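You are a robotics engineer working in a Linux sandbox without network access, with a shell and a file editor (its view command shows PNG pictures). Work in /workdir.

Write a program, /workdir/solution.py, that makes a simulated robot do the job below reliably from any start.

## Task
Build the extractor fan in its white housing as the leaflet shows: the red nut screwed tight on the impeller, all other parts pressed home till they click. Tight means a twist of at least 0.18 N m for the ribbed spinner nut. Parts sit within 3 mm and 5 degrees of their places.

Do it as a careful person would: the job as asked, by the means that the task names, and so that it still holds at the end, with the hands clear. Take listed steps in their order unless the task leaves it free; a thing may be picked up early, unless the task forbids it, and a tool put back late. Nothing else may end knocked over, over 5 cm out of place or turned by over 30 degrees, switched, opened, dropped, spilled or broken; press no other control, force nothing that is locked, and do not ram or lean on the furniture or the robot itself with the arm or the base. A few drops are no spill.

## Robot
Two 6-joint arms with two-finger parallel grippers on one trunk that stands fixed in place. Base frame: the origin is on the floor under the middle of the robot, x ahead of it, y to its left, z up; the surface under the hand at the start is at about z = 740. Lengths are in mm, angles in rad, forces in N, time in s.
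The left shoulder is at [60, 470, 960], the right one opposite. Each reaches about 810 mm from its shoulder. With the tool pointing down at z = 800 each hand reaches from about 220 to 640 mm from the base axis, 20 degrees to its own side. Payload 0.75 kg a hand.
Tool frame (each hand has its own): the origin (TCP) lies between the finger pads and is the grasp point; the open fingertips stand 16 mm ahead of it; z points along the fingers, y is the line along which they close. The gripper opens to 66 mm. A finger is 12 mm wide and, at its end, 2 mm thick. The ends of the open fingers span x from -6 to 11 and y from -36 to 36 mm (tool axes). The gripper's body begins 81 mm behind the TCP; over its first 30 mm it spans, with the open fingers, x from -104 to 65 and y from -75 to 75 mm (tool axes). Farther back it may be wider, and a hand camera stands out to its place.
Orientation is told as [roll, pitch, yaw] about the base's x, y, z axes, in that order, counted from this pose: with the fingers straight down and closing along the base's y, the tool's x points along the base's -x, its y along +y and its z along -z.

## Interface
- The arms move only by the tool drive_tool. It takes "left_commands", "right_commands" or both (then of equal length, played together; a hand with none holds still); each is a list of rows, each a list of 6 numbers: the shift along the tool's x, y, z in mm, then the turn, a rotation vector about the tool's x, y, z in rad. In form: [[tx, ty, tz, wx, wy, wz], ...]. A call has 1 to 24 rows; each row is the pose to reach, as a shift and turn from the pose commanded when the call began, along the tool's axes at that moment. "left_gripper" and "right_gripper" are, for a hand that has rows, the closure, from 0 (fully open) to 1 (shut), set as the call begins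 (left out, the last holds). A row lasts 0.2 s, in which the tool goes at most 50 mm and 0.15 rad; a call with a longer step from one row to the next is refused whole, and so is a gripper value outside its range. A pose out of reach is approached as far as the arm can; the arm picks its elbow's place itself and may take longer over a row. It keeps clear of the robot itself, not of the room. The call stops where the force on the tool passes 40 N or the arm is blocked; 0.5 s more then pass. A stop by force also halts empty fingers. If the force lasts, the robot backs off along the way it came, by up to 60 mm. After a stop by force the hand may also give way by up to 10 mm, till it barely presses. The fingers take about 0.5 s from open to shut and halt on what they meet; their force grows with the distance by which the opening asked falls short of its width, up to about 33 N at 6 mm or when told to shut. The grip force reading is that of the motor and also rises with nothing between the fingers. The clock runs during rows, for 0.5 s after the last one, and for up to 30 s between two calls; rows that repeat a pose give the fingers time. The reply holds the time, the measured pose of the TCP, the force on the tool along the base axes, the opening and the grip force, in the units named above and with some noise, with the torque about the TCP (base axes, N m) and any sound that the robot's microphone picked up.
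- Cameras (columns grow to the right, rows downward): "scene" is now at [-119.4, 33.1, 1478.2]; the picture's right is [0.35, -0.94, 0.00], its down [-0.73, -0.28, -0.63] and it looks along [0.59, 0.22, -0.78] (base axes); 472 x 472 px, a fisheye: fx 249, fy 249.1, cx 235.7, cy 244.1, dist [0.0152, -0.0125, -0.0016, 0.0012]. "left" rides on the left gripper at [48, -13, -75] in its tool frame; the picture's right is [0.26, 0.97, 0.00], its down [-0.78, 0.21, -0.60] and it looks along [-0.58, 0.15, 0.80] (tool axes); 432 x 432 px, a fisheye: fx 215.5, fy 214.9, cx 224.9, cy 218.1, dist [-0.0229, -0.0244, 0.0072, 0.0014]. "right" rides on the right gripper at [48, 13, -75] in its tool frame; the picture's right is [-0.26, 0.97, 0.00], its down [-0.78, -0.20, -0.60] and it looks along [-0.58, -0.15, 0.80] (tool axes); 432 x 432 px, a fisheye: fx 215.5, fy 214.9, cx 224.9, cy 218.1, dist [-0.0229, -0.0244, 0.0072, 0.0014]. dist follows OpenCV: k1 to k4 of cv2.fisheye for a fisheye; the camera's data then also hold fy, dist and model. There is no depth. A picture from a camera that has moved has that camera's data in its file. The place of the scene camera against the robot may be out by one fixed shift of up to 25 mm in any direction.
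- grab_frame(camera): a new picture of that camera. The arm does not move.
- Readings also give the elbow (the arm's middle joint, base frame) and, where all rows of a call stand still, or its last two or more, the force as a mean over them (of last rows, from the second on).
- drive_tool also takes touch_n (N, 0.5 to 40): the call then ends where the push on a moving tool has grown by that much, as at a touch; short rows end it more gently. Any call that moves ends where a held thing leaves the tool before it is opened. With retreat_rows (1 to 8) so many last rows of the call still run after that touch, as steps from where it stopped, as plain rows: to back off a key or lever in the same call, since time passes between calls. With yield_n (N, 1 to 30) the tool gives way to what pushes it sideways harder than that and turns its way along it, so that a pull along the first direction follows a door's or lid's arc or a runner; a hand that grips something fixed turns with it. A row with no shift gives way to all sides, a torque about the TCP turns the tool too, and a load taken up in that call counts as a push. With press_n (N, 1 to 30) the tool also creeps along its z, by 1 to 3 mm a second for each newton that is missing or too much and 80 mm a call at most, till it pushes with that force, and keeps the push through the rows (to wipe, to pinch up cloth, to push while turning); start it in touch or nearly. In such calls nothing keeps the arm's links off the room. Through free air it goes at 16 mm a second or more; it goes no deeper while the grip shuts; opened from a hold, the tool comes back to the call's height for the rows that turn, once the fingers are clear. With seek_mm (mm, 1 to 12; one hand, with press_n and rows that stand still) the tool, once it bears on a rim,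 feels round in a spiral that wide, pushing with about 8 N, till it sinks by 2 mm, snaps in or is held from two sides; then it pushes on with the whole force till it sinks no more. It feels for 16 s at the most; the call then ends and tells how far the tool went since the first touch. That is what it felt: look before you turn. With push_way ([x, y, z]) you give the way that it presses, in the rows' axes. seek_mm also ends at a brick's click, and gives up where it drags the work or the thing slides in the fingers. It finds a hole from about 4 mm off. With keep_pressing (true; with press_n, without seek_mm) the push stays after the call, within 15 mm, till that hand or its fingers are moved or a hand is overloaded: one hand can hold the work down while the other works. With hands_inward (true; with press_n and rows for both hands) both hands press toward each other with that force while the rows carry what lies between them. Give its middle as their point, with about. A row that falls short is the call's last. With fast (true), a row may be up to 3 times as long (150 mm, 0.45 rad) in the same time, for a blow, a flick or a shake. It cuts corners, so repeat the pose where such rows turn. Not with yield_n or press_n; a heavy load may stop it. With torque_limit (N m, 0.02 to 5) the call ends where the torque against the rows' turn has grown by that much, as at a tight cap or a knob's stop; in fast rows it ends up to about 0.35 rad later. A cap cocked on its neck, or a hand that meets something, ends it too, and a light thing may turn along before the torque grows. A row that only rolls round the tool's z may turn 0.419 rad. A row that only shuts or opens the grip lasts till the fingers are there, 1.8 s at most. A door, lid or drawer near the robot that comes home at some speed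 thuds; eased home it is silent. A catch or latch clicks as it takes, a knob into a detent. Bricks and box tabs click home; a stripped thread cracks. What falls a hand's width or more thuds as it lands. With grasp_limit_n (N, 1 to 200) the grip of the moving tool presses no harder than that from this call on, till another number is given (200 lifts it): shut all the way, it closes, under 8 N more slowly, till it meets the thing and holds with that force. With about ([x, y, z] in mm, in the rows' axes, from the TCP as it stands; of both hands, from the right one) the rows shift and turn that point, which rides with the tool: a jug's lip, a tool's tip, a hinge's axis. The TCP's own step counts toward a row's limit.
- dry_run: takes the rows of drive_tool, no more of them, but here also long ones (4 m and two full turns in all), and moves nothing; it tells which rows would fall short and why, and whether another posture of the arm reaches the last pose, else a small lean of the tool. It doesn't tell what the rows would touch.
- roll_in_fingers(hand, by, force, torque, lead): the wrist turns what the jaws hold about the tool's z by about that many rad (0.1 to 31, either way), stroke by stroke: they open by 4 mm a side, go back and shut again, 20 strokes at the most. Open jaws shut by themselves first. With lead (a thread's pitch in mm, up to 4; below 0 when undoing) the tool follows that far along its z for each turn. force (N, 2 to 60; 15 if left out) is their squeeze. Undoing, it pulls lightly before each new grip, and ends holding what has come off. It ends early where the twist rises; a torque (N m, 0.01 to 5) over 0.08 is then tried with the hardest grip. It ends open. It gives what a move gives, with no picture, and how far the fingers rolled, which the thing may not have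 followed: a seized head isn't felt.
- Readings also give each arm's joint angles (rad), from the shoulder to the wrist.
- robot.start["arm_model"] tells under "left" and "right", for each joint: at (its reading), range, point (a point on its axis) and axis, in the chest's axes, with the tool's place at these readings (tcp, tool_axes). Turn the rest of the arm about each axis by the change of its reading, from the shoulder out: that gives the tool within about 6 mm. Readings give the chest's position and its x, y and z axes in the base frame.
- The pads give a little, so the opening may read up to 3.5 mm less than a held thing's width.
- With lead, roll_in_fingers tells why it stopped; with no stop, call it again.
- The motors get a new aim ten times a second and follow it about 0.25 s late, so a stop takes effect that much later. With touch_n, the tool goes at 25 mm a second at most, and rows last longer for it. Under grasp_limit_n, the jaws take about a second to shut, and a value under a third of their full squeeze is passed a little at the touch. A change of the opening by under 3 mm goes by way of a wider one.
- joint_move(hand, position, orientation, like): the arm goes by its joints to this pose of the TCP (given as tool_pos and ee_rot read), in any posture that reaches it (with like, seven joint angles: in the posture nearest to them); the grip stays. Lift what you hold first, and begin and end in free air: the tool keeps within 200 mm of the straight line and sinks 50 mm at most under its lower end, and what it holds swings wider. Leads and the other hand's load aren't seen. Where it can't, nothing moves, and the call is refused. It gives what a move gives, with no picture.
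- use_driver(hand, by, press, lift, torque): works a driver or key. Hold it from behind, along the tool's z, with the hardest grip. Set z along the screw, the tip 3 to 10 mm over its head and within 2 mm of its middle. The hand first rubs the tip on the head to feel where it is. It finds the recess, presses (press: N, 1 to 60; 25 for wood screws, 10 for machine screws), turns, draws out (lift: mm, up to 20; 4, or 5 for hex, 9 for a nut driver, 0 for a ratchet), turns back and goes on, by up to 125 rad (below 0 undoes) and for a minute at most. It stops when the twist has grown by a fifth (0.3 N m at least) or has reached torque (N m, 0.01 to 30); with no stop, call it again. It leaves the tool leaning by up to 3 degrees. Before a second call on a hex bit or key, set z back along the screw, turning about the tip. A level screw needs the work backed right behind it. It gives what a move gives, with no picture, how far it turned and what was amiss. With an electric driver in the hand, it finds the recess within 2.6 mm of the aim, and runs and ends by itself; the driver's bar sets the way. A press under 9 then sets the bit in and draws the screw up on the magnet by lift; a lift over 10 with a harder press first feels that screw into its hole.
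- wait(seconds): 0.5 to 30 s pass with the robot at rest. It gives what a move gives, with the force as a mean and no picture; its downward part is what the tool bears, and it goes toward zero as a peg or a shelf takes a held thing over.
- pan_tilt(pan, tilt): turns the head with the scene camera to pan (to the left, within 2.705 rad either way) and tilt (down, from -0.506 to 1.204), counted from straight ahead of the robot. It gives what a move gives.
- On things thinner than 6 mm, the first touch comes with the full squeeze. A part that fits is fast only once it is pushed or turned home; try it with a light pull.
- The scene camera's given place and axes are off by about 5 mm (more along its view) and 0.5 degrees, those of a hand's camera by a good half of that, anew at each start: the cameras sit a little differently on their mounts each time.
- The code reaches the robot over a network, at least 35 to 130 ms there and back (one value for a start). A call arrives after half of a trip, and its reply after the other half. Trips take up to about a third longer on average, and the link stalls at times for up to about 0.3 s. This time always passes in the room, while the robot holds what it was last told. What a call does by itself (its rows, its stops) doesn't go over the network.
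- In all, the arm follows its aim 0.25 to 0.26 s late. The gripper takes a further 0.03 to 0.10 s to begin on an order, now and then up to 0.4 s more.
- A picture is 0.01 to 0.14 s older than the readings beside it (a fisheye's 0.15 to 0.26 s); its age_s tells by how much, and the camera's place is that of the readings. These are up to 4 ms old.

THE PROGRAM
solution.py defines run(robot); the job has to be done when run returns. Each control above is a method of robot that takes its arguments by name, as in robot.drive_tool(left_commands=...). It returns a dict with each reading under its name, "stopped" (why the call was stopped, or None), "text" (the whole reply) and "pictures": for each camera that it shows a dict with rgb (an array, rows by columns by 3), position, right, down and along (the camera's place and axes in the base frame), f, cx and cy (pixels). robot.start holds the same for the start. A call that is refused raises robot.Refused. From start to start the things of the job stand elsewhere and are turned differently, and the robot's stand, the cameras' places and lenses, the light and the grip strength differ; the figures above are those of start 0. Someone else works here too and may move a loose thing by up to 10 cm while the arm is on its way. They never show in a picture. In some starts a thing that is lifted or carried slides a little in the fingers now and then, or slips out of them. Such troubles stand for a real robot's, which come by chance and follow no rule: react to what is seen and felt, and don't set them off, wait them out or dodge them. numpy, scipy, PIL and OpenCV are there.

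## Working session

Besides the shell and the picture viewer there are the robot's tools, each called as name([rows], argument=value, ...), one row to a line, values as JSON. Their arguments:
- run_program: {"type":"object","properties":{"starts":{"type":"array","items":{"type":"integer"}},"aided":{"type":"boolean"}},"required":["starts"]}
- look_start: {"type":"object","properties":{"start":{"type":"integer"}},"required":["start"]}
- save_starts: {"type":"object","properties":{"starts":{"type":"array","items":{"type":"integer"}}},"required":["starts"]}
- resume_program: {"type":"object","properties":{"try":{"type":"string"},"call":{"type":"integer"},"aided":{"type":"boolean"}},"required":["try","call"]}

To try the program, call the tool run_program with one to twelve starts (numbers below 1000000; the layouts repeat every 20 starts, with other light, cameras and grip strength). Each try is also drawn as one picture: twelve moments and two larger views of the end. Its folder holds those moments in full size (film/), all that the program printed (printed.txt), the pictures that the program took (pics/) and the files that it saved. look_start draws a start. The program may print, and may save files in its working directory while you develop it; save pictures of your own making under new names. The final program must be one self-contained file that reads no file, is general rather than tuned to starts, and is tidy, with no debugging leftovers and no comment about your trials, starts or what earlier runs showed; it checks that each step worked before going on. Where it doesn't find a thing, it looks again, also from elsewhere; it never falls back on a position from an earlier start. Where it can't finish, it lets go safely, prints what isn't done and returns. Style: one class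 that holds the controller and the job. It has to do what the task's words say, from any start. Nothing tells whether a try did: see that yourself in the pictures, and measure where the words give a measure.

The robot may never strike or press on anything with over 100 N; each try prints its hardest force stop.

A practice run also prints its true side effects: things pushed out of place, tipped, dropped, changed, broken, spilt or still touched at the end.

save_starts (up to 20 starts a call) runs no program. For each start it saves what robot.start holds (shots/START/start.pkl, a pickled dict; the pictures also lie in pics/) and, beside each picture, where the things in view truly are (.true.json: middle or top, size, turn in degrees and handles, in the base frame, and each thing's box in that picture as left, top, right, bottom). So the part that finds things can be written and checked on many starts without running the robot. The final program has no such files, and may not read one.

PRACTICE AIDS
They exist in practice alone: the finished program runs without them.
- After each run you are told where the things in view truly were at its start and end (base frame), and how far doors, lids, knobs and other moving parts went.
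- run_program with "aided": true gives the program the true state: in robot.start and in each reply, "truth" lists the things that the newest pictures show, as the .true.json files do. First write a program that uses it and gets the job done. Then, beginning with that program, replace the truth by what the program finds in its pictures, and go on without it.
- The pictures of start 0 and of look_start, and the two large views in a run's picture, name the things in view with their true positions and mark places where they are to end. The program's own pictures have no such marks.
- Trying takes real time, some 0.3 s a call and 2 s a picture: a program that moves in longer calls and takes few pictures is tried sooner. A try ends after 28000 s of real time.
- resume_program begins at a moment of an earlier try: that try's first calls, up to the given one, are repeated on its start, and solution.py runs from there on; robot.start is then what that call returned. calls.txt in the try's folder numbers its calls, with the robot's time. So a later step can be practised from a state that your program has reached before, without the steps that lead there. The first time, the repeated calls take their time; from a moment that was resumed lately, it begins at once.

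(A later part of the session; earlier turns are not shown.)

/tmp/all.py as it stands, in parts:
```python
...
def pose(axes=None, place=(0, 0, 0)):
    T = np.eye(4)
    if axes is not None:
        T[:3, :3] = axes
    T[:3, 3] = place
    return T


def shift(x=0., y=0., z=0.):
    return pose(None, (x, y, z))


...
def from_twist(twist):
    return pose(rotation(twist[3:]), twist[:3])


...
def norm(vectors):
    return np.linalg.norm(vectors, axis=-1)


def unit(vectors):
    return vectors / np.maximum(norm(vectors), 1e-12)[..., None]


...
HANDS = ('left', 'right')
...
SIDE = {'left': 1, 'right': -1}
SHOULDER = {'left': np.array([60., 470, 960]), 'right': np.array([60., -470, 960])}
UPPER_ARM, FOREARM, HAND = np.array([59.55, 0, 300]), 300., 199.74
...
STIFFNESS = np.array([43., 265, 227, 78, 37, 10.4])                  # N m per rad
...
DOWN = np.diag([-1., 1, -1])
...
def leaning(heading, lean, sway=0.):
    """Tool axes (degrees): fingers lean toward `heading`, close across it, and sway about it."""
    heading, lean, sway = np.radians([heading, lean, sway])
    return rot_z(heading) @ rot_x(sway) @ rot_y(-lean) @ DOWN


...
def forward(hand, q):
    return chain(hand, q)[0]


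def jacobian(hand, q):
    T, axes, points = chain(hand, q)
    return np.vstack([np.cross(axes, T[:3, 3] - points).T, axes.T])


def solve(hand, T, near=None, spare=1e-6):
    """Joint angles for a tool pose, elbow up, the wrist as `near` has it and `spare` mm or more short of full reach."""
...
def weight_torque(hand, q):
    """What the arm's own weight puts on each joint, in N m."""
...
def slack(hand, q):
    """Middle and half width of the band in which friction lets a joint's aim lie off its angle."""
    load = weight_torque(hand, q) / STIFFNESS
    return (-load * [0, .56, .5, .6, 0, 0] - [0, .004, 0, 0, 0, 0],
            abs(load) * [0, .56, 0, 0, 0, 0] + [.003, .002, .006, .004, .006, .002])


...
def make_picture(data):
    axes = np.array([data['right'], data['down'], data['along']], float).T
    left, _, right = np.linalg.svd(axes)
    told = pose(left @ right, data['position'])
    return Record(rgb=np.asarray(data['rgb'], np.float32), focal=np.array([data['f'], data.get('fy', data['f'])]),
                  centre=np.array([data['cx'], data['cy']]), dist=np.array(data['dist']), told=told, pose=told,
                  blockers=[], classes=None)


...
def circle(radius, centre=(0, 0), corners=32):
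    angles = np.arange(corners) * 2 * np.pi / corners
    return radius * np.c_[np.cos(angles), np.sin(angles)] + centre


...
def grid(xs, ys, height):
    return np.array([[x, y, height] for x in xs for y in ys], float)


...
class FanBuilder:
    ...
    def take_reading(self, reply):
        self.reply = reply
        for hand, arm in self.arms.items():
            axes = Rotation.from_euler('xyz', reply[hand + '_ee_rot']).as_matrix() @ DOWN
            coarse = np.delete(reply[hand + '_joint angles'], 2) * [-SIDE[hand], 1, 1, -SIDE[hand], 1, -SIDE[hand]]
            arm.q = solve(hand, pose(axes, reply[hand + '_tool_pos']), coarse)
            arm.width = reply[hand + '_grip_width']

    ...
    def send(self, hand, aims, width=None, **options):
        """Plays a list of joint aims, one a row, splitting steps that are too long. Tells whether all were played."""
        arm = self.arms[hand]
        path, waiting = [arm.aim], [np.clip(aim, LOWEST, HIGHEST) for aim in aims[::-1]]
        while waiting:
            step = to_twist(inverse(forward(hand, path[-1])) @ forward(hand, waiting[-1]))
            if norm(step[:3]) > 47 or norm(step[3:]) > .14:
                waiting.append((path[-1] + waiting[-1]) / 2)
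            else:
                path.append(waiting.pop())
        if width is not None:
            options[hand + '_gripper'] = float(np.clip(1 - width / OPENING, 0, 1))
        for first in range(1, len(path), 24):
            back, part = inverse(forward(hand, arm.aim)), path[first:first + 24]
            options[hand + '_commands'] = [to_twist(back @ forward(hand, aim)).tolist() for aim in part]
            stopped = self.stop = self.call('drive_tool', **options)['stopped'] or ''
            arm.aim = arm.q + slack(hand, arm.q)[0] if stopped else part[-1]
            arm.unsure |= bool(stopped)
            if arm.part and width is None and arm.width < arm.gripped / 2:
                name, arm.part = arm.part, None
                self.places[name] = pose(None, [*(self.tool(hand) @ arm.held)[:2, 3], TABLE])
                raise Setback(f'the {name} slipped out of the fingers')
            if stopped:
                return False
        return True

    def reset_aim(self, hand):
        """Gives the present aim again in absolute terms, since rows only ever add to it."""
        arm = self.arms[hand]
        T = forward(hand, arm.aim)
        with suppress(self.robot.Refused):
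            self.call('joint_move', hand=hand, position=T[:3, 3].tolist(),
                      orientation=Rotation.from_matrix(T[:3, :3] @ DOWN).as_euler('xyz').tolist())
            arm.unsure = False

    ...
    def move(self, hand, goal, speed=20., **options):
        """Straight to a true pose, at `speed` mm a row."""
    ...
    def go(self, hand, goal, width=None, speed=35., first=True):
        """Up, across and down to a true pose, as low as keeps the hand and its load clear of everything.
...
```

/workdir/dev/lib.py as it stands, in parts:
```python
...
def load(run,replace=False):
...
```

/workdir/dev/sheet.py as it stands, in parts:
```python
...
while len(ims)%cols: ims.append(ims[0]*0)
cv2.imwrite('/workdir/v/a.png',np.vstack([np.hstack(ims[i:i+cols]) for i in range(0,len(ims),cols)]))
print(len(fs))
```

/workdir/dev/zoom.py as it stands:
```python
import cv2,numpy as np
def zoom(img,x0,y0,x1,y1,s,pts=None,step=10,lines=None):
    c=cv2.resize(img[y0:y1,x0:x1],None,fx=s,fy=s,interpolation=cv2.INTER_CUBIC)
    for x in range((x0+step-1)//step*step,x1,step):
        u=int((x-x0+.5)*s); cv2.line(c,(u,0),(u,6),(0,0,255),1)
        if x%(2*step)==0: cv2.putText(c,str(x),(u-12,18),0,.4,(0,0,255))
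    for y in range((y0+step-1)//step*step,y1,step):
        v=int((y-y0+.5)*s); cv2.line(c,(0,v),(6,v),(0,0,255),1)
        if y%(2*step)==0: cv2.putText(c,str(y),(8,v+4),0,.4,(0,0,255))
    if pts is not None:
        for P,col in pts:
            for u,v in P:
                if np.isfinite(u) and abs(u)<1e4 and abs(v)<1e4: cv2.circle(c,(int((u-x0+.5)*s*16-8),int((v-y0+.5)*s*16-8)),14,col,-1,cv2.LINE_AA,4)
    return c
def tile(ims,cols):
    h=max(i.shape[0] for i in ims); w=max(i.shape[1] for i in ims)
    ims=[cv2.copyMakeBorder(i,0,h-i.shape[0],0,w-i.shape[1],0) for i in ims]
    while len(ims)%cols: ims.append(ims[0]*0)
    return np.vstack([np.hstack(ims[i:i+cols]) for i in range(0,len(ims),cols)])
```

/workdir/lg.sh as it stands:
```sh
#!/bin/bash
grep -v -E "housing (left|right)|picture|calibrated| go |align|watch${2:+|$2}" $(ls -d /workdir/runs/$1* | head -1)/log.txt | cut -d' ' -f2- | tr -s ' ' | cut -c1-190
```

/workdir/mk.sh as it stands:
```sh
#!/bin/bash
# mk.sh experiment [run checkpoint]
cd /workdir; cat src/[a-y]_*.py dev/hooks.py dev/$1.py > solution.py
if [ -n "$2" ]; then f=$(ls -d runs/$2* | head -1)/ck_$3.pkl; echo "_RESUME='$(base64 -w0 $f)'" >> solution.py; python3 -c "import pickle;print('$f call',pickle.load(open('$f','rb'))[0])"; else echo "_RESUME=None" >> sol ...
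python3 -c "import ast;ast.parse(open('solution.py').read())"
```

```bash
cd /workdir/dev && cat > t48.py <<'EOF'
from lib import *
import matplotlib; matplotlib.use('Agg'); import matplotlib.pyplot as plt
runs=sys.argv[1].split(','); fig,ax=plt.subplots(len(runs),2,figsize=(16,3*len(runs)),squeeze=False)
for row,run in enumerate(runs):
  P,d=load(run); R=d['replies']
  for col,h in enumerate(HANDS):
    def q_of(r):
        axes=Rotation.from_euler('xyz',r[h+'_ee_rot']).as_matrix()@DOWN
        coarse=np.delete(r[h+'_joint angles'],2)*[-SIDE[h],1,1,-SIDE[h],1,-SIDE[h]]
        return solve(h,pose(axes,r[h+'_tool_pos']),coarse)
    cmd=None; acc=[]
    for i,(k,kw,r) in enumerate(R):
        if k=='joint_move' and kw['hand']==h:
            cmd=pose(Rotation.from_euler('xyz',kw['orientation']).as_matrix()@DOWN,kw['position']); ax[row,col].axvline(i,color='k',lw=.3)
        if k=='drive_tool' and h+'_commands' in kw and cmd is not None:
            cmd=cmd@from_twist(np.array(kw[h+'_commands'][-1]))
            q=q_of(r); J=jacobian(h,q); tau=J.T@np.r_[np.array(r[h+'_force'])*1e-3,r[h+'_moment']]
            aim=q+slack(h,q)[0]-tau/STIFFNESS
            acc.append(np.r_[i,(cmd-forward(h,aim))[:3,3],(cmd-forward(h,aim))[:3,3]@unit(forward(h,q)[:3,3]-HAND*forward(h,q)[:3,2]-SHOULDER[h])])
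    A=np.array(acc)
    for k,c in enumerate('rgbk'): ax[row,col].plot(A[:,0],A[:,1+k],c+'.',ms=2)
    ax[row,col].set_ylim(-10,10); ax[row,col].grid(); ax[row,col].set_title(run+h,fontsize=8)
plt.tight_layout(); plt.savefig('/workdir/v/a.png',dpi=80)
EOF
python3 t48.py 050_start28,050_start36,050_start38,050_start32
```

```text
Traceback (most recent call last):
  File "/workdir/dev/t48.py", line 2, in <module>
    import matplotlib; matplotlib.use('Agg'); import matplotlib.pyplot as plt
    ^^^^^^^^^^^^^^^^^
ModuleNotFoundError: No module named 'matplotlib'
```

View /workdir/v/a.png

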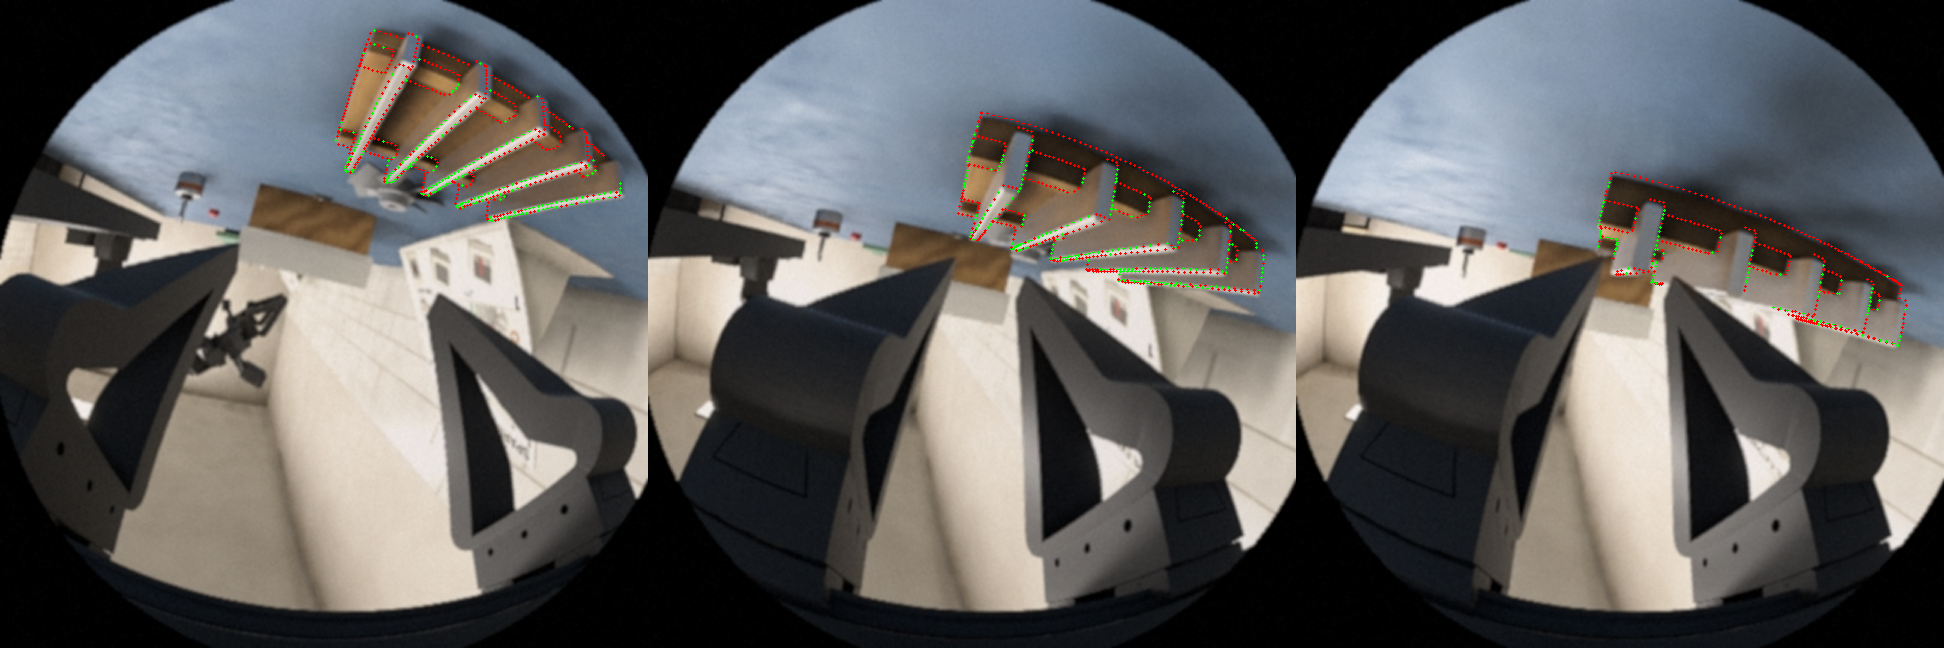

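```bash
cd /workdir/dev && python3 - <<'EOF'
s=open('t48.py').read()
s=s.replace("import matplotlib; matplotlib.use('Agg'); import matplotlib.pyplot as plt\n","")
s=s.replace("fig,ax=plt.subplots(len(runs),2,figsize=(16,3*len(runs)),squeeze=False)","im=np.full((200*len(runs),1400,3),255,np.uint8)\nX=lambda i,col:int(col*700+i*.55); Y=lambda v,row:int(row*200+100-np.clip(v,-9.9,9.9)*10)")
s=s.replace("ax[row,col].axvline(i,color='k',lw=.3)","cv2.line(im,(X(i,col),Y(10,row)),(X(i,col),Y(-10,row)),(200,200,200))")
s=s[:s.index("    for k,c in enumerate('rgbk')")]+'''    for v in (-5,0,5): cv2.line(im,(X(0,col),Y(v,row)),(X(1200,col),Y(v,row)),(150,150,150))
    for k,c in enumerate([(0,0,255),(0,180,0),(255,0,0),(0,0,0)]):
        for a in A: cv2.circle(im,(X(a[0],col),Y(a[1+k],row)),1,c,-1)
    cv2.putText(im,run+h,(X(0,col),Y(8,row)),0,.4,(0,0,0))
cv2.imwrite('/workdir/v/a.png',im)
'''
open('t48.py','w').write(s)
EOF
python3 t48.py 050_start28,050_start36,050_start38,050_start32
```

```text
(no output)
```

View /workdir/v/a.png

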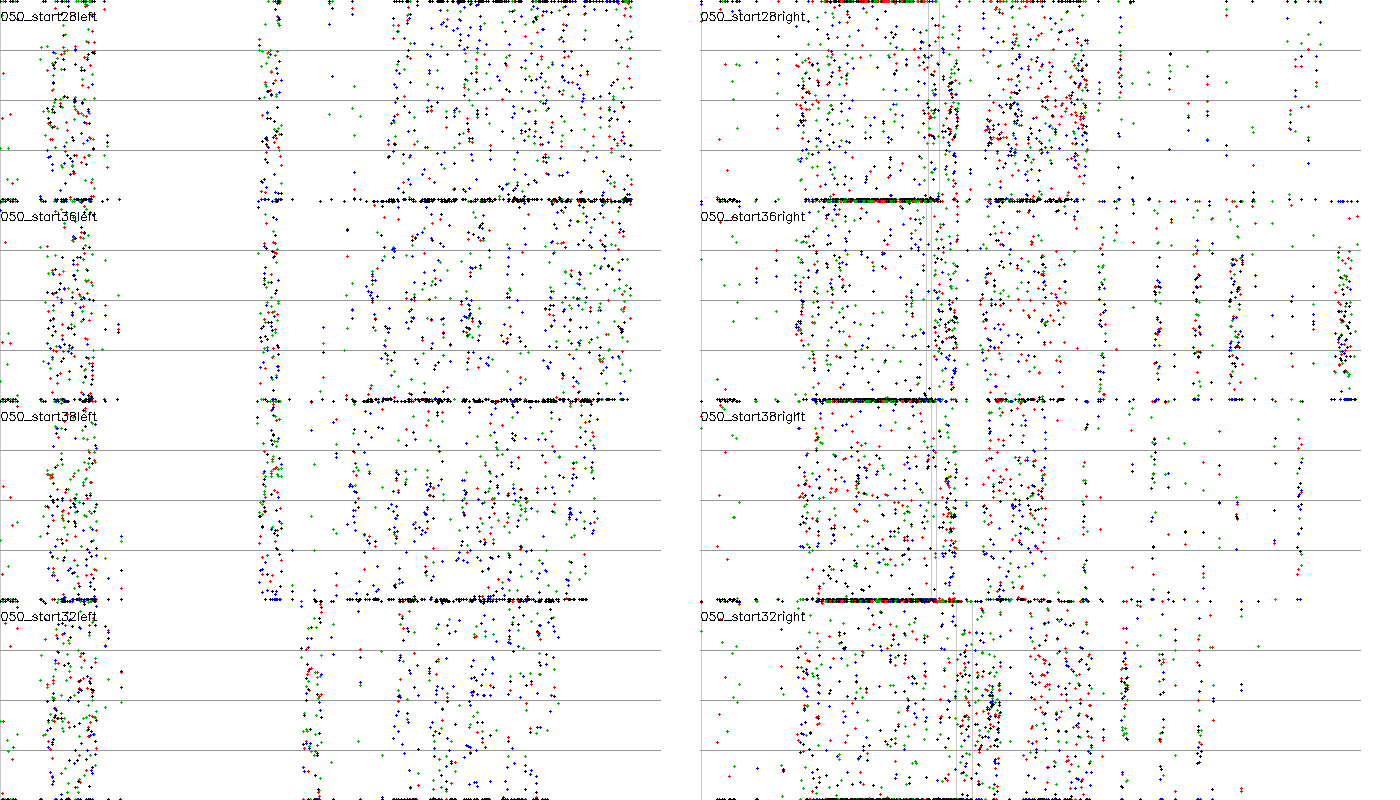

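```bash
cd /workdir/dev && python3 - <<'EOF'
s=open('t48.py').read()
s=s.replace("aim=q+slack(h,q)[0]-tau/STIFFNESS","aim=q+slack(h,q)[0]; W=lambda T:norm(T[:3,3]-HAND*T[:3,2]-SHOULDER[h])")
i=s.index("            acc.append("); j=s.index("\n",i)
s=s[:i]+"            acc.append(np.r_[i,np.degrees(solve(h,cmd,q)[2])/10,0,0,W(cmd)-W(forward(h,aim))])"+s[j:]
open('t48.py','w').write(s)
EOF
python3 t48.py 050_start28,050_start36,050_start38,050_start32
```

```text
(no output)
```

View /workdir/v/a.png

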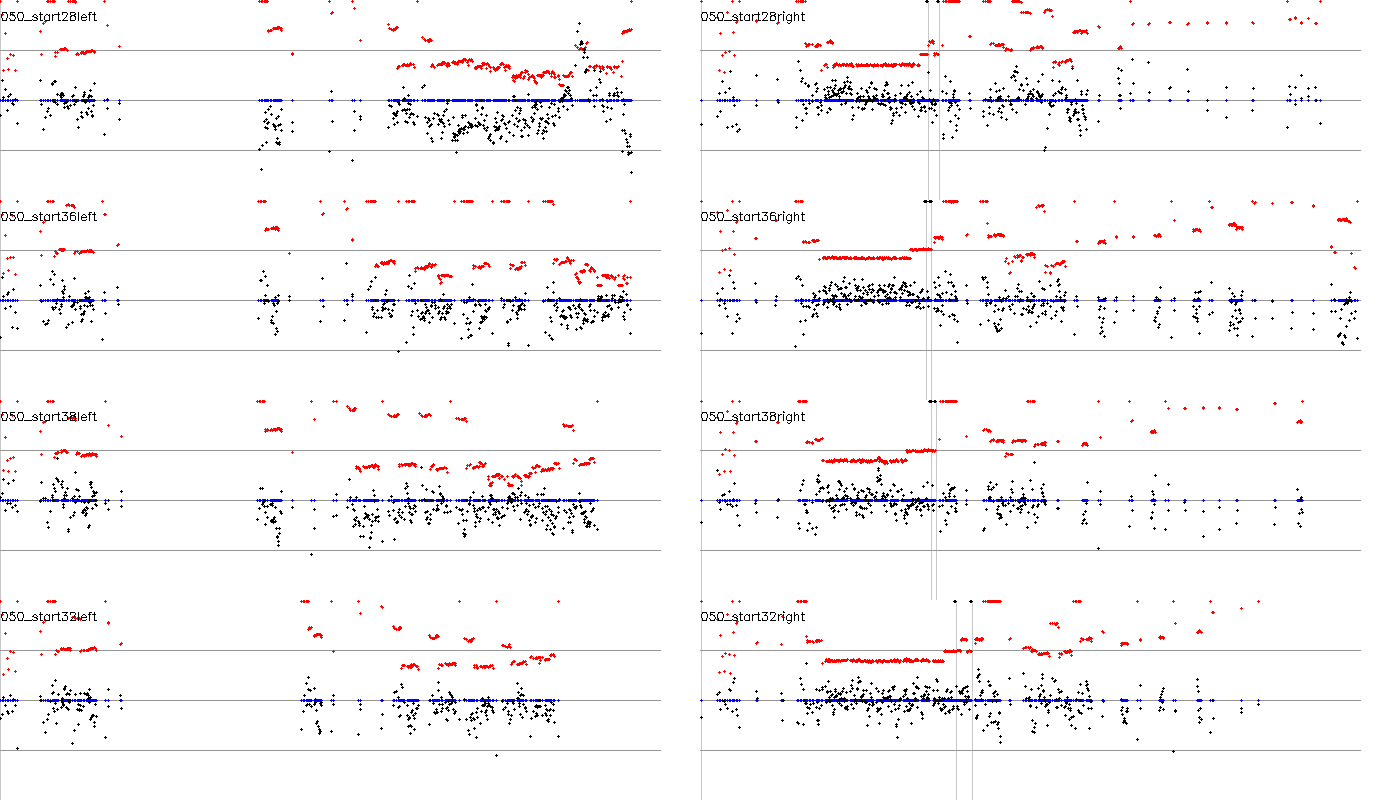

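```bash
cd /workdir/dev && cat > t49.py <<'EOF'
from lib import *
P,d=load(sys.argv[1]); R=d['replies']; h=sys.argv[2]
def q_of(r):
    axes=Rotation.from_euler('xyz',r[h+'_ee_rot']).as_matrix()@DOWN
    coarse=np.delete(r[h+'_joint angles'],2)*[-SIDE[h],1,1,-SIDE[h],1,-SIDE[h]]
    return solve(h,pose(axes,r[h+'_tool_pos']),coarse)
cmd=None; acc=[]; t0=0
for i,(k,kw,r) in enumerate(R):
    if k=='joint_move' and kw['hand']==h:
        cmd=pose(Rotation.from_euler('xyz',kw['orientation']).as_matrix()@DOWN,kw['position']); print('reset',i,r['time']-t0,r['text'][:0])
    t0=r.get('time',t0)
    if k=='drive_tool' and h+'_commands' in kw and cmd is not None:
        cmd=cmd@from_twist(np.array(kw[h+'_commands'][-1]))
        q=q_of(r); J=jacobian(h,q); tau=J.T@np.r_[np.array(r[h+'_force'])*1e-3,r[h+'_moment']]
        acc.append(np.r_[i,np.degrees(solve(h,cmd,q)-q),np.degrees(tau/STIFFNESS),np.degrees(weight_torque(h,q)/STIFFNESS),np.degrees(q)])
A=np.array(acc)
for a,z in eval(sys.argv[3]):
    S=A[(A[:,0]>=a)&(A[:,0]<z)]
    print(a,z,len(S),'elbow %.0f'%S[:,21].mean())
    print('  slope',np.array([np.polyfit(S[:,7+j],S[:,1+j],1)[0] for j in range(6)]),'corr',np.array([np.corrcoef(S[:,7+j],S[:,1+j])[0,1] for j in range(6)]))
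    print('  aim-q',S[:,1:7].mean(0),'sd',S[:,1:7].std(0),'tau',S[:,7:13].mean(0),'sd',S[:,7:13].std(0))
EOF
python3 t49.py 050_start28 left "[(70,130),(470,510),(715,765),(790,850),(850,920),(920,1020),(1047,1068)]";python3 t49.py 050_start28 right "[(200,300),(300,400)]"
```

```text
reset 0 0.8 
70 130 31 elbow 73
  slope [ 0.   -1.74 -0.36 -0.84 -0.   -0.58] corr [ 0.   -0.63 -0.53 -0.21 -0.   -0.34]
  aim-q [-0.03 -1.38 -0.51 -0.01 -0.05  0.01] sd [0.11 1.24 0.44 0.41 0.27 0.42] tau [0.24 0.13 0.07 0.01 0.22 0.03] sd [0.52 0.45 0.65 0.1  2.53 0.25]
470 510 26 elbow 82
  slope [-0.05 -1.6  -0.43  0.25 -0.12 -0.31] corr [-0.21 -0.83 -0.63  0.02 -0.58 -0.05]
  aim-q [-0.1  -1.1   0.51 -0.25 -0.47  0.31] sd [0.13 1.19 0.44 1.46 0.36 1.5 ] tau [ 0.11 -0.24 -0.21  0.02 -0.45  0.03] sd [0.54 0.62 0.65 0.09 1.78 0.26]
715 765 32 elbow 46
  slope [ 0.01 -2.89  0.73 -0.55 -0.04 -0.64] corr [ 0.17 -0.9   0.43 -0.57 -0.42 -0.24]
  aim-q [ 0.12 -1.91  0.37 -0.21 -0.18  0.37] sd [0.15 1.4  0.76 0.35 0.35 0.61] tau [-0.15  0.04 -0.04  0.   -0.2   0.08] sd [2.66 0.43 0.45 0.37 3.49 0.23]
790 850 46 elbow 35
  slope [-0.02 -3.09  0.31 -0.45 -0.03 -0.01] corr [-0.25 -0.82  0.12 -0.35 -0.35 -0.  ]
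  aim-q [ 0.   -3.21  1.73 -0.6  -0.51  1.03] sd [0.25 1.13 0.96 0.36 0.4  0.63] tau [ 1.18  0.21  0.01  0.15 -1.38 -0.  ] sd [3.39 0.3  0.39 0.28 4.16 0.2 ]
850 920 54 elbow 32
  slope [-0.01 -2.95  0.03 -0.44  0.02 -0.16] corr [-0.2  -0.81  0.01 -0.51  0.17 -0.05]
  aim-q [ 0.03 -3.38  1.98 -0.53 -0.71  1.11] sd [0.12 1.5  1.08 0.28 0.42 0.55] tau [ 1.28  0.21 -0.02  0.17 -1.63  0.04] sd [3.23 0.41 0.4  0.33 3.94 0.18]
920 1020 78 elbow 22
  slope [-0.01 -3.51  1.11 -0.29  0.01  0.33] corr [-0.13 -0.68  0.15 -0.24  0.04  0.05]
  aim-q [-0.02 -3.56  2.87 -0.54 -1.18  1.39] sd [0.16 1.73 2.33 0.37 0.81 1.  ] tau [ 0.58  0.16  0.05  0.15 -0.65 -0.01] sd [2.49 0.33 0.31 0.31 3.38 0.16]
1047 1068 15 elbow 55
  slope [ 0.03 -2.02 -1.27 -0.27  0.02 -0.9 ] corr [ 0.58 -0.38 -0.86 -0.45  0.32 -0.38]
  aim-q [-0.36 -0.73 -2.94 -0.61  0.84 -0.38] sd [0.14 1.24 0.82 0.26 0.2  0.29] tau [-0.64  0.02  0.12  0.09  0.79  0.07] sd [2.38 0.23 0.55 0.44 3.98 0.12]
reset 2 0.7999999999999998 
reset 415 0.8999999999999773 
reset 435 0.8000000000000682 
200 300 81 elbow 41
  slope [-0.03 -0.94 -0.31  0.2  -0.01 -0.63] corr [-0.46 -0.41 -0.24  0.1  -0.1  -0.31]
  aim-q [ 0.05 -0.88 -0.87  0.08  0.14  0.06] sd [0.14 0.89 0.76 0.32 0.39 0.47] tau [-0.5  -0.07  0.14 -0.    1.36  0.  ] sd [2.47 0.39 0.59 0.16 3.34 0.23]
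300 400 87 elbow 35
  slope [-0.04  0.01 -0.56 -0.55  0.05  0.09] corr [-0.8   0.   -0.35 -0.19  0.31  0.05]
  aim-q [ 0.04 -0.86 -0.55  0.14  0.07 -0.1 ] sd [0.15 0.81 0.78 0.37 0.44 0.39] tau [-0.62 -0.02  0.33 -0.02  2.7  -0.  ] sd [2.9  0.24 0.49 0.13 3.07 0.22]
```

```bash
cd /workdir && sed -n '/RESULT fourth/,$p' runs/050_start36/log.txt | grep -v -E "calibrated|align|watch|near| go |picture" | cut -c1-150 | cut -d' ' -f2- | head -150
```

```text
c988 RESULT fourth slat 9
c989 checkpoint fourth
c1001 settled left 3 [-0.65 -0.44 -0.7  -0.22 -0.27 -0.  ]
c1003 gripped fifth slat 3.60 T[546.  344.2 779.3  79.5 113.9 -33.7]
c1013 settled left 2 [0.9  0.2  0.94 0.05 0.07 0.07]
  truth slat 541 -1 869 y-90 t0
c1018 measure fifth slat 0.61 140 [ 0.51 -0.7  -1.57 -0.71 -0.01 -0.24] T[-39.2  -1.2  53.4  -0.9   0.1  -0.6] [85, 35, 29, 43, 20, 13, 32, 29,
c1019 settled left 0 [-0.08 -0.47 -1.36 -0.1  -0.16 -0.12]
c1020 lower 0.00 [-1.35  0.36 15.67  0.21  0.45 -0.21] 3.60
c1021 lower 0 [ 0.38 -0.15 17.95 -0.16 -0.19 -0.44] 3.60
c1022 lower 2.50 [ 0.78  1.   16.51  0.08 -0.26 -0.11] 3.60
c1023 lower 2.50 [-0.43  0.36 12.55 -0.24  0.45 -0.08] 3.60
c1024 lower 0.00 [-1.26 -0.48 11.18  0.07 -0.3  -0.56] 3.60
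c1025 lower 0.00 [-0.96 -0.53 10.87 -0.3   0.14 -0.16] 3.60
c1026 lower 2.50 [-1.04 -0.16  7.49  0.    0.46  0.01] 3.60
c1027 lower 0.00 [-1.09 -0.31  5.57  0.11  0.35 -0.19] 3.60
c1028 lower 0.00 [-1.25 -0.23  6.1  -0.01  0.35 -0.17] 3.60
c1029 lower 2.50 [-1.28 -0.24  6.2  -0.02  0.2  -0.33] 3.60
c1029 sweep 0.00 [0.47 1.28 6.18]
c1030 sweep -3.00 [0.41 1.03 5.05]
c1031 sweep -6.00 [0.51 1.13 4.54]
c1032 lower 2.50 [ 0.64  0.48  4.21  0.18  0.05 -0.23] 3.60
c1033 lower 4 [ 0.57  0.44  4.23  0.06 -0.08 -0.26] 3.60
  truth slat 542 0 850 y-90 t3
c1036 measure fifth slat 0.64 65 [ 0.15 -1.    3.37 -4.57  0.    0.01] T[-37.8  -1.   34.4  -4.6   0.    0. ] [14, 41, 34, 28, 10, 26, 25, 25, 
c1036 ends [ 0.56 10.18] 5.46
c1042 settled left 0 [-0.4   0.24  1.96  0.12 -0.09  0.16]
  truth slat 543 -1 869 y-90 t3
  truth slat 543 -1 869 y-90 t4
c1047 measure fifth slat 0.62 140 [-0.21 -0.82  0.83 -4.46 -0.03 -0.17] T[-37.7  -1.2  53.3  -4.6   0.1  -0.2] [86, 33, 39, 71, 34, 28, 15, 10,
c1056 settled left 8 [-0.19  1.86  4.53 -0.27 -0.99  0.22]
c1057 lower 0.00 [ 1.44 -0.74 13.66 -0.27  0.13  0.11] 3.60
c1058 lower 0.00 [ 1.43 -0.83 13.86 -0.27  0.13  0.1 ] 3.60
c1059 lower 2.50 [ 0.8  -0.11 13.32 -0.35 -0.3   0.04] 3.60
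c1059 sweep 0.00 [ 2.55  1.08 13.3 ]
c1060 sweep -3.00 [ 0.98 -0.13 13.03]
c1061 sweep -6.00 [ 1.12 -0.01 12.92]
c1062 sweep -9.00 [ 0.86 -0.13 13.02]
c1063 sweep -12.00 [ 0.6  -0.13 13.3 ]
c1065 lower 2.50 [-5.7  -5.61  8.37 -0.08  0.12 -0.58] 3.60
c1066 lower 0.00 [-4.07 -6.13  6.46 -0.48  0.22 -0.35] 3.60
c1067 lower 0.00 [-3.73 -6.03  6.34 -0.49 -0.01 -0.44] 3.60
c1068 lower 2.50 [-3.44 -6.01  6.72 -0.49 -0.13 -0.32] 3.60
c1069 lower 4 [-4.45 -5.98  6.25 -0.78  0.16 -0.68] 3.60
  truth slat 538 -7 853 y-91 t8
c1072 measure fifth slat 0.64 70 [ 0.05 -5.28  4.21 -7.7   0.01  0.09] T[-37.9  -5.3  35.2  -7.7   0.    0.1] [17, 21, 30, 38, 11, 21, 30, 44, 
c1072 ends [-1.87 14.28] 8.16
c1081 settled left 3 [ 0.26  0.34  2.8  -0.66 -0.64  0.28]
  truth slat 544 -3 873 y-90 t7
  truth slat 544 -3 872 y-90 t7
c1086 measure fifth slat 0.68 149 [ 0.21 -1.91 -0.33 -7.57 -0.12 -0.05] T[-35.8  -3.3  56.4  -7.3  -0.2  -0.3] [72, 19, 29, 94, 37, 56, 9, 11, 
  c1092 !! heard: snap
  c1093 !! heard: pop, pop
  c1094 !! heard: snap
c1095 settled left 8 [ 3.22 -1.27  8.6   1.27  1.48 -0.61]
c1096 lower 0.00 [-8.36  2.68 12.7  -1.34 -1.27 -1.01] 4.40
c1097 lower 2.50 [-8.85  3.63 14.7  -0.76 -1.56 -0.72] 4.40
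c1097 sweep 0.00 [-7.05  4.86 14.85]
c1098 sweep -3.00 [-9.37  5.64 15.95]
c1099 sweep -6.00 [-9.71  5.82 16.42]
c1100 sweep -9.00 [-9.64  5.74 16.45]
c1101 sweep -12.00 [-9.75  5.73 16.75]
c1103 lower 2.50 [-5.57  3.4  10.86 -0.33 -0.95 -0.51] 4.40
c1104 lower 0.00 [-2.87  3.25 10.62 -0.42 -1.07  0.12] 4.00
c1105 lower 2.50 [-3.07  3.6   6.9  -0.51 -0.22  0.29] 4.00
c1106 lower 0.00 [-2.44  3.22  7.4  -0.29 -0.71  0.3 ] 3.60
c1107 lower 2.50 [-2.47  3.2   7.61 -0.31 -0.98 -0.03] 3.60
c1108 lower 4 [-3.91  3.75 10.1  -0.13 -0.69 -0.09] 4.00
  truth slat 540 1 856 y-91 t4
c1111 measure fifth slat 0.75 78 [-0.15  2.44  8.48 -3.69 -0.01 -0.08] T[-38.2   2.4  39.5  -3.7  -0.   -0.1] [16, 12, 39, 47, 14, 19, 48, 48, 
c1111 ends [ 6.6  14.36] 10.81
c1119 settled left 2 [ 0.97 -0.65  2.05  1.24  1.54 -0.43]
  truth slat 541 -2 869 y-90 t5
c1124 measure fifth slat 0.61 132 [-0.84 -2.07  3.7  -4.29  0.01  0.13] T[-40.   -1.3  55.6  -5.4  -1.5   0.2] [80, 61, 42, 80, 59, 54, 28, 5, 
c1133 settled left 8 [ 5.82 -4.11  9.11  1.84  1.79 -1.21]
c1134 lower 0.00 [-16.25  13.67   6.64  -0.13  -0.02   0.67] 3.60
c1135 lower 0 [-12.21  11.97   4.04   0.24  -0.72  -0.06] 3.60
c1135 sweep 0.00 [-10.32  13.68   4.56]
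c1136 lower 2.50 [-11.79   7.9    1.39   0.33   0.3    0.14] 3.60
  truth slat 532 8 852 y-90 t18
c1139 measure fifth slat 0.56 68 [ 0.17 -1.67  5.5  -0.72  0.01  0.  ] T[-37.8  -1.7  36.5  -0.7   0.    0. ] [15, 25, 22, 28, 37, 21, 27, 31, 
c1139 ends [6.74 8.26] 9.19
  c1141 !! heard: pop
  truth slat 541 9 832 y-88 t89
c1146 measure fifth slat 0.34 102 [-0.28 -1.84  8.53 -0.47 -0.01  0.02] T[-38.3  -1.8  39.5  -0.5  -0.    0. ] [19, 24, 34, 14, 25, 30, 32, 23,
c1146 ends None
c1146 Setback the fifth slat is not in its slots
c1154 measure fifth slat 0.36 71 [ 0.   -0.02  0.01  0.11 -0.    0.  ] T[-38.   -0.   31.    0.1  -0.    0. ] [25, 29, 6, 13, 17, 29, 15, 14, 1
c1154 ends None
c1154 Setback the fifth slat is not in its slots
c1160 measure fifth slat 0.43 76 [ 0.18  1.13 13.88 -0.24 -0.    0.01] T[-37.8   1.1  44.9  -0.2  -0.    0. ] [16, 16, 7, 16, 10, 10, 8, 11, 7,
c1160 ends [15.63 16.13]
c1171 settled right 8 [ 0.58 -1.88 -1.04 -0.21 -0.12 -0.69]
c1172 lower 0.00 [ 0.13 -1.28  7.89 -0.21  0.04 -0.56] 0.00
c1173 lower 0 [ 0.05  1.97  6.46  0.27 -0.3   0.24] 0.00
c1174 lower 0 [-3.26  1.1   1.07 -0.18  0.6   0.73] 0.00
c1175 lower 0 [-1.13  2.22 -1.6   0.16 -0.03  0.42] 0.00
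c1176 lower 0 [-0.7  -1.49 -5.45  0.03  0.17 -0.22] 0.00
c1177 lower 0 [-0.4   1.22 -6.17  0.15 -0.25  0.15] 0.00
  c1178 !! heard: snap
c1183 Setback the fifth slat caught on the rim of a slot
  truth slat 541 8 832 y-88 t89
c1190 measure fifth slat 0.36 67 [ 0.24 -1.46 12.86 -0.16  0.01  0.02] T[-37.8  -1.5  43.9  -0.2   0.    0. ] [13, 13, 14, 9, 16, 17, 16, 4, 17
c1190 ends None
c1190 Setback the fifth slat is not in its slots
c1196 measure fifth slat 0.21 36 [-0.47  0.6   7.44  0.   -0.   -0.03] T[-38.5   0.6  38.4   0.   -0.   -0. ] [5, 4, 5, 5, 4, 5, 5, 6, 5, 7, 3,
c1196 ends None
c1196 Setback the fifth slat is not in its slots
```

```bash
cd /workdir && ls runs | tail -42 | tr '\n' ' '; echo; for d in runs/04[89]* runs/050*; do echo "$(basename $d): $(grep -E " ends |RESULT .* slat|settled left 8" $d/log.txt | sed -n '/ends/,$p' | sed -E 's/^[0-9.]+ c[0-9]+ //; s/RESULT ([a-z]+) slat.*/\n   /; s/ends //; s/settled left 8.*/S8/; s/\.[0-9]+//g' | tr -s ' ' | tr '\n' '|' | sed 's/||/\n/g')"; done
```

```text
035_start10 035_start11 035_start17 035_start19 035_start2 035_start4 035_start8 035_start9 036_start8 037_start1 037_start12 037_start13 037_start14 037_start3 037_start5 037_start6 037_start7 038_start14 039_start14 040_start14 041_start14 042_start14 043_start14 044_start1 044_start13 044_start3 044_start5 045_start14 046_start14 047_start14 048_start2 048_start4 048_start6 048_start7 049_start6 050_start28 050_start31 050_start32 050_start35 050_start36 050_start38 051_start35 
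048_start2: 
048_start4: 
048_start6: 
048_start7: 
049_start6: [4 7] 3|[1 2]
 |[5 1] 5|[1 1]
 |[1 1] 0|[2 2 ]
 |[-0 0 ] 1|[0 1]
 |[0 0] 0|[0 0]
 |
050_start28: [2 6] 3|[1 2]
 |[11 3] 10|S8|[ 3 12] 4|[19 16] 16|[ 5 15] 3|S8|[ 9 10] 61|S8|[ 9 11] 38|S8|[0 2] 0|[0 1]
 |S8|S8|
050_start31: [3 4] 2|[1 1]
 |[0 0] 0|[0 0]
 |S8|[1 1] 1|[1 1]
 |S8|[1 2] 1|[1 2]
 |[5 2] 2|[1 0 ]
 |
050_start32: [6 7] 3|[1 1]
 |[3 4] 2|[1 2]
 |[2 3] 2|[3 2]
 |[2 2] 1|[2 2]
 |[8 7] 1|[5 4]
 |
050_start35: [11 7] 10|[5 8] 6|[1 2]
 |[4 1] 1|[1 1]
 |S8|[1 7] 2|[2 3]
 |[2 1] 2|[2 1]
 |[4 2] 2|[3 2]
 |
050_start36: [4 6] 3|[1 2]
 |[ 1 13 ] 2|[7 5 ] 4|[1 2]
 |[3 2] 3|[3 3]
 |[1 2] 1|[1 1]
 |[ 0 10] 5|S8|[-1 14] 8|S8|[ 6 14] 10|S8|[6 8] 9|None|None|[15 16]|None|None|
050_start38: [2 4] 0|[1 2]
 |S8|[0 1] -1|[0 1]
 |[4 1] 1|[2 2]
 |[ 1 14] 7|[ 0 10] 24|S8|[15 12] 3|S8|[12 14] 12|S8|[3 4] 0|[3 3]
 |S8|[0 6] 2|[2 2]
 |
```

```bash
cd /workdir && cp -r src bak/src_050 && cat > dev/e22.py <<'EOF'
def experiment(b):
    h='left'; arm=b.arms[h]
    def cycle(tag,n=4):
        acc=[]
        for k in range(n):
            for z in (12,0):
                b.move(h,shift(z=z)@goal); acc.append(np.degrees(arm.aim-arm.q))
        b.note(tag,np.mean(acc,0),np.std(acc,0),np.degrees(arm.q),np.degrees(arm.trim))
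    axes=leaning(-90,62); goal=pose(axes,[602,60,890])
    b.go(h,goal)
    cycle('before'); cycle('before')
    q=arm.q.copy(); b.reset_aim(h); b.note('reset',np.degrees(arm.q-q))
    cycle('after'); cycle('after')
    for k in range(3):
        for _ in range(3):
            b.go(h,pose(axes,[500,400,850])); b.go(h,goal)
        cycle('travelled')
    q=arm.q.copy(); b.reset_aim(h); b.note('reset',np.degrees(arm.q-q))
    cycle('after'); cycle('after',15); cycle('after',15); cycle('after')
    q=arm.q.copy(); b.reset_aim(h); b.note('reset',np.degrees(arm.q-q))
    cycle('after')
EOF
./mk.sh e22 050_start28 first
```

```text
runs/050_start28/ck_first.pkl call 768
```

resume_program(try="050_start28", call=768, aided=true)

```text
start 28: the program ran to its end; ended at 1339 s after 162 calls; force stops 0; side effects: none; picture: runs/052_start28/film.png
truly, at the start (base frame, mm): fan impeller middle [555.0, 232.0, 753.0], turned -86.0 degrees; fan motor middle [451.0, 178.0, 776.0], turned -79.0 degrees; ribbed spinner nut middle [491.0, -397.0, 748.0], turned -116.0 degrees; capacitor middle [434.0, -290.0, 752.0], turned -112.0 degrees; timer module middle [590.0, -433.0, 752.0], turned -109.0 degrees; switch module middle [775.0, -362.0, 752.0], turned -121.0 degrees; fan cover middle [575.0, -225.0, 761.0], turned -74.0 degrees; grille slat middle [549.0, 373.0, 760.0], turned -91.0 degrees; grille slat middle [577.0, 372.0, 760.0], turned -91.0 degrees; grille slat middle [605.0, 371.0, 760.0], turned -91.0 degrees; grille slat middle [633.0, 371.0, 760.0], turned -91.0 degrees; grille slat middle [661.0, 370.0, 760.0], turned -91.0 degrees
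truly, at the end (base frame, mm): fan impeller middle [580.0, 2.0, 801.0], turned -70.0 degrees; fan motor middle [580.0, 0.0, 786.0], turned -78.0 degrees; ribbed spinner nut middle [580.0, 0.0, 822.0], turned -99.0 degrees; capacitor middle [579.0, 72.0, 819.0], turned 2.0 degrees; fan cover middle [580.0, 0.0, 827.0], turned -90.0 degrees; grille slat middle [618.0, 0.0, 846.0], turned -90.0 degrees; grille slat middle [577.0, 372.0, 760.0], turned -91.0 degrees; grille slat middle [605.0, 371.0, 760.0], turned -91.0 degrees; grille slat middle [633.0, 371.0, 760.0], turned -91.0 degrees; grille slat middle [661.0, 370.0, 760.0], turned -91.0 degrees; leaflet middle [859.0, -100.0, 873.0], turned -79.0 degrees; slat stand middle [605.0, 371.0, 748.0], turned -91.0 degrees
```

```bash
cd /workdir; ./lg.sh 052
```

```text
c777 before [-0.19 -2.42 0.67 -0.39 -0.5 0.53] [0.18 1.47 1.05 0.35 0.42 0.6 ] [-23.06 64.86 35.27 -64.67 65.92 93.36] [[ 0. -0.69 0.69 -0.08 -0.33 0.49] [ 0.05 0.07 -0.29 -0.04 -0.22 0.15]]
c785 before [ 0.11 -2.96 1.49 -0.55 -0.43 1.12] [0.15 1.55 1.11 0.3 0.36 0.66] [-23. 65.14 35.36 -64.52 65.77 93.29] [[ 0.07 -0.69 0.69 -0.21 -0.42 0.69] [ 0.01 0.08 0.02 -0.04 -0.14 0.11]]
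c786 reset [ 0. -0.06 1.55 -0.4 -0.16 1.06]
c794 after [-0.01 -1.85 -0.88 -0.2 0.18 -0.4 ] [0.11 1.3 0.63 0.37 0.43 0.46] [-22.77 64.17 36.02 -64.41 65.76 93.86] [[ 0.02 -0.49 0.35 -0.02 -0.15 0.22] [-0.04 -0.09 0.23 0.06 0.07 0.19]]
c802 after [-0.02 -2.36 0.38 -0.44 -0.21 0.17] [0.13 1.49 1.14 0.35 0.4 0.7 ] [-22.68 63.28 38.22 -64.91 65.52 94.68] [[ 0.01 -0.54 0.42 -0.05 -0.09 0.08] [-0.03 -0.01 0.12 -0.02 -0.11 0.05]
c816 travelled [-0.2 -2.7 1.22 -0.8 -0.63 0.91] [0.11 1.09 1.17 0.45 0.5 0.79] [-22.94 65.39 33.88 -63.91 66.56 92.19] [[-0.08 -0.69 0.61 -0.37 -0.3 0.5 ] [-0.01 -0.22 0.18 0.05 0.03 0.2 ]]
c830 travelled [-0.16 -1.37 -0.3 -0.52 -0.28 0.09] [0.17 1.59 0.69 0.21 0.28 0.39] [-22.78 63.58 36.87 -64.68 65.62 94.02] [[-0.12 -0.29 0.39 -0.23 -0.19 0.19] [ 0.01 -0.05 -0.08 -0.06 -0.17
c844 travelled [ 0.25 -0.79 -2.28 0.05 0.62 -0.91] [0.19 1.19 0.91 0.33 0.47 0.69] [-22.74 64.44 35.63 -64.59 66.23 93.45] [[ 0.09 0.03 -0.09 0.06 0.22 -0.22] [ 0.02 -0.15 0.44 -0.07 -0. 0.1
c845 reset [-0.03 -0.33 0.69 -0.37 -0.56 0.87]
c853 after [-0. -0.92 -1.55 -0.01 0.27 -0.61] [0.12 1.49 1.08 0.23 0.35 0.5 ] [-22.8 63.52 38.21 -64.8 66.02 94.16] [[ 0.05 0.12 -0.37 0.2 0.23 -0.37] [ 0. -0.06 0.4 -0.05 -0.08 0.11]]
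c883 after [ 0.03 -1.32 -1.06 -0.2 0.19 -0.27] [0.15 1.63 1.26 0.33 0.44 0.65] [-22.77 64.85 36.28 -64.51 66.23 93.62] [[-0.02 0.11 -0.45 0.08 0.13 -0.27] [-0.02 -0.04 0.51 -0.07 -0.09 -0. ]
c913 after [-0.07 -1.48 -0.86 -0.25 0.11 -0.29] [0.15 1.29 0.92 0.27 0.36 0.48] [-22.88 63.13 38.24 -64.84 65.31 94.32] [[-0.05 0.13 -0.46 0.08 0.11 -0.37] [ 0.03 -0.24 0.33 -0.02 -0.1 0.17]
c921 after [ 0.12 -2.25 -0.47 -0.42 0.15 0.08] [0.09 1.25 1.22 0.36 0.36 0.63] [-22.77 63.68 37.98 -64.87 65.22 94.38] [[ 0.02 -0.09 -0.32 -0.08 0.12 -0.18] [ 0. -0.13 0.34 -0.06 -0.16 0.07]
c922 reset [ 0.05 0.2 -0.58 0.15 0.35 -0.24]
c930 after [ 0.08 -2.59 0.91 -0.64 -0.27 0.78] [0.14 1.27 1.02 0.29 0.35 0.63] [-22.64 65.04 35.55 -64.4 66.25 92.91] [[ 0.02 -0.37 0.1 -0.26 -0.14 0.22] [-0.04 -0.13 0.49 -0.04 -0.1 0.12]]
```

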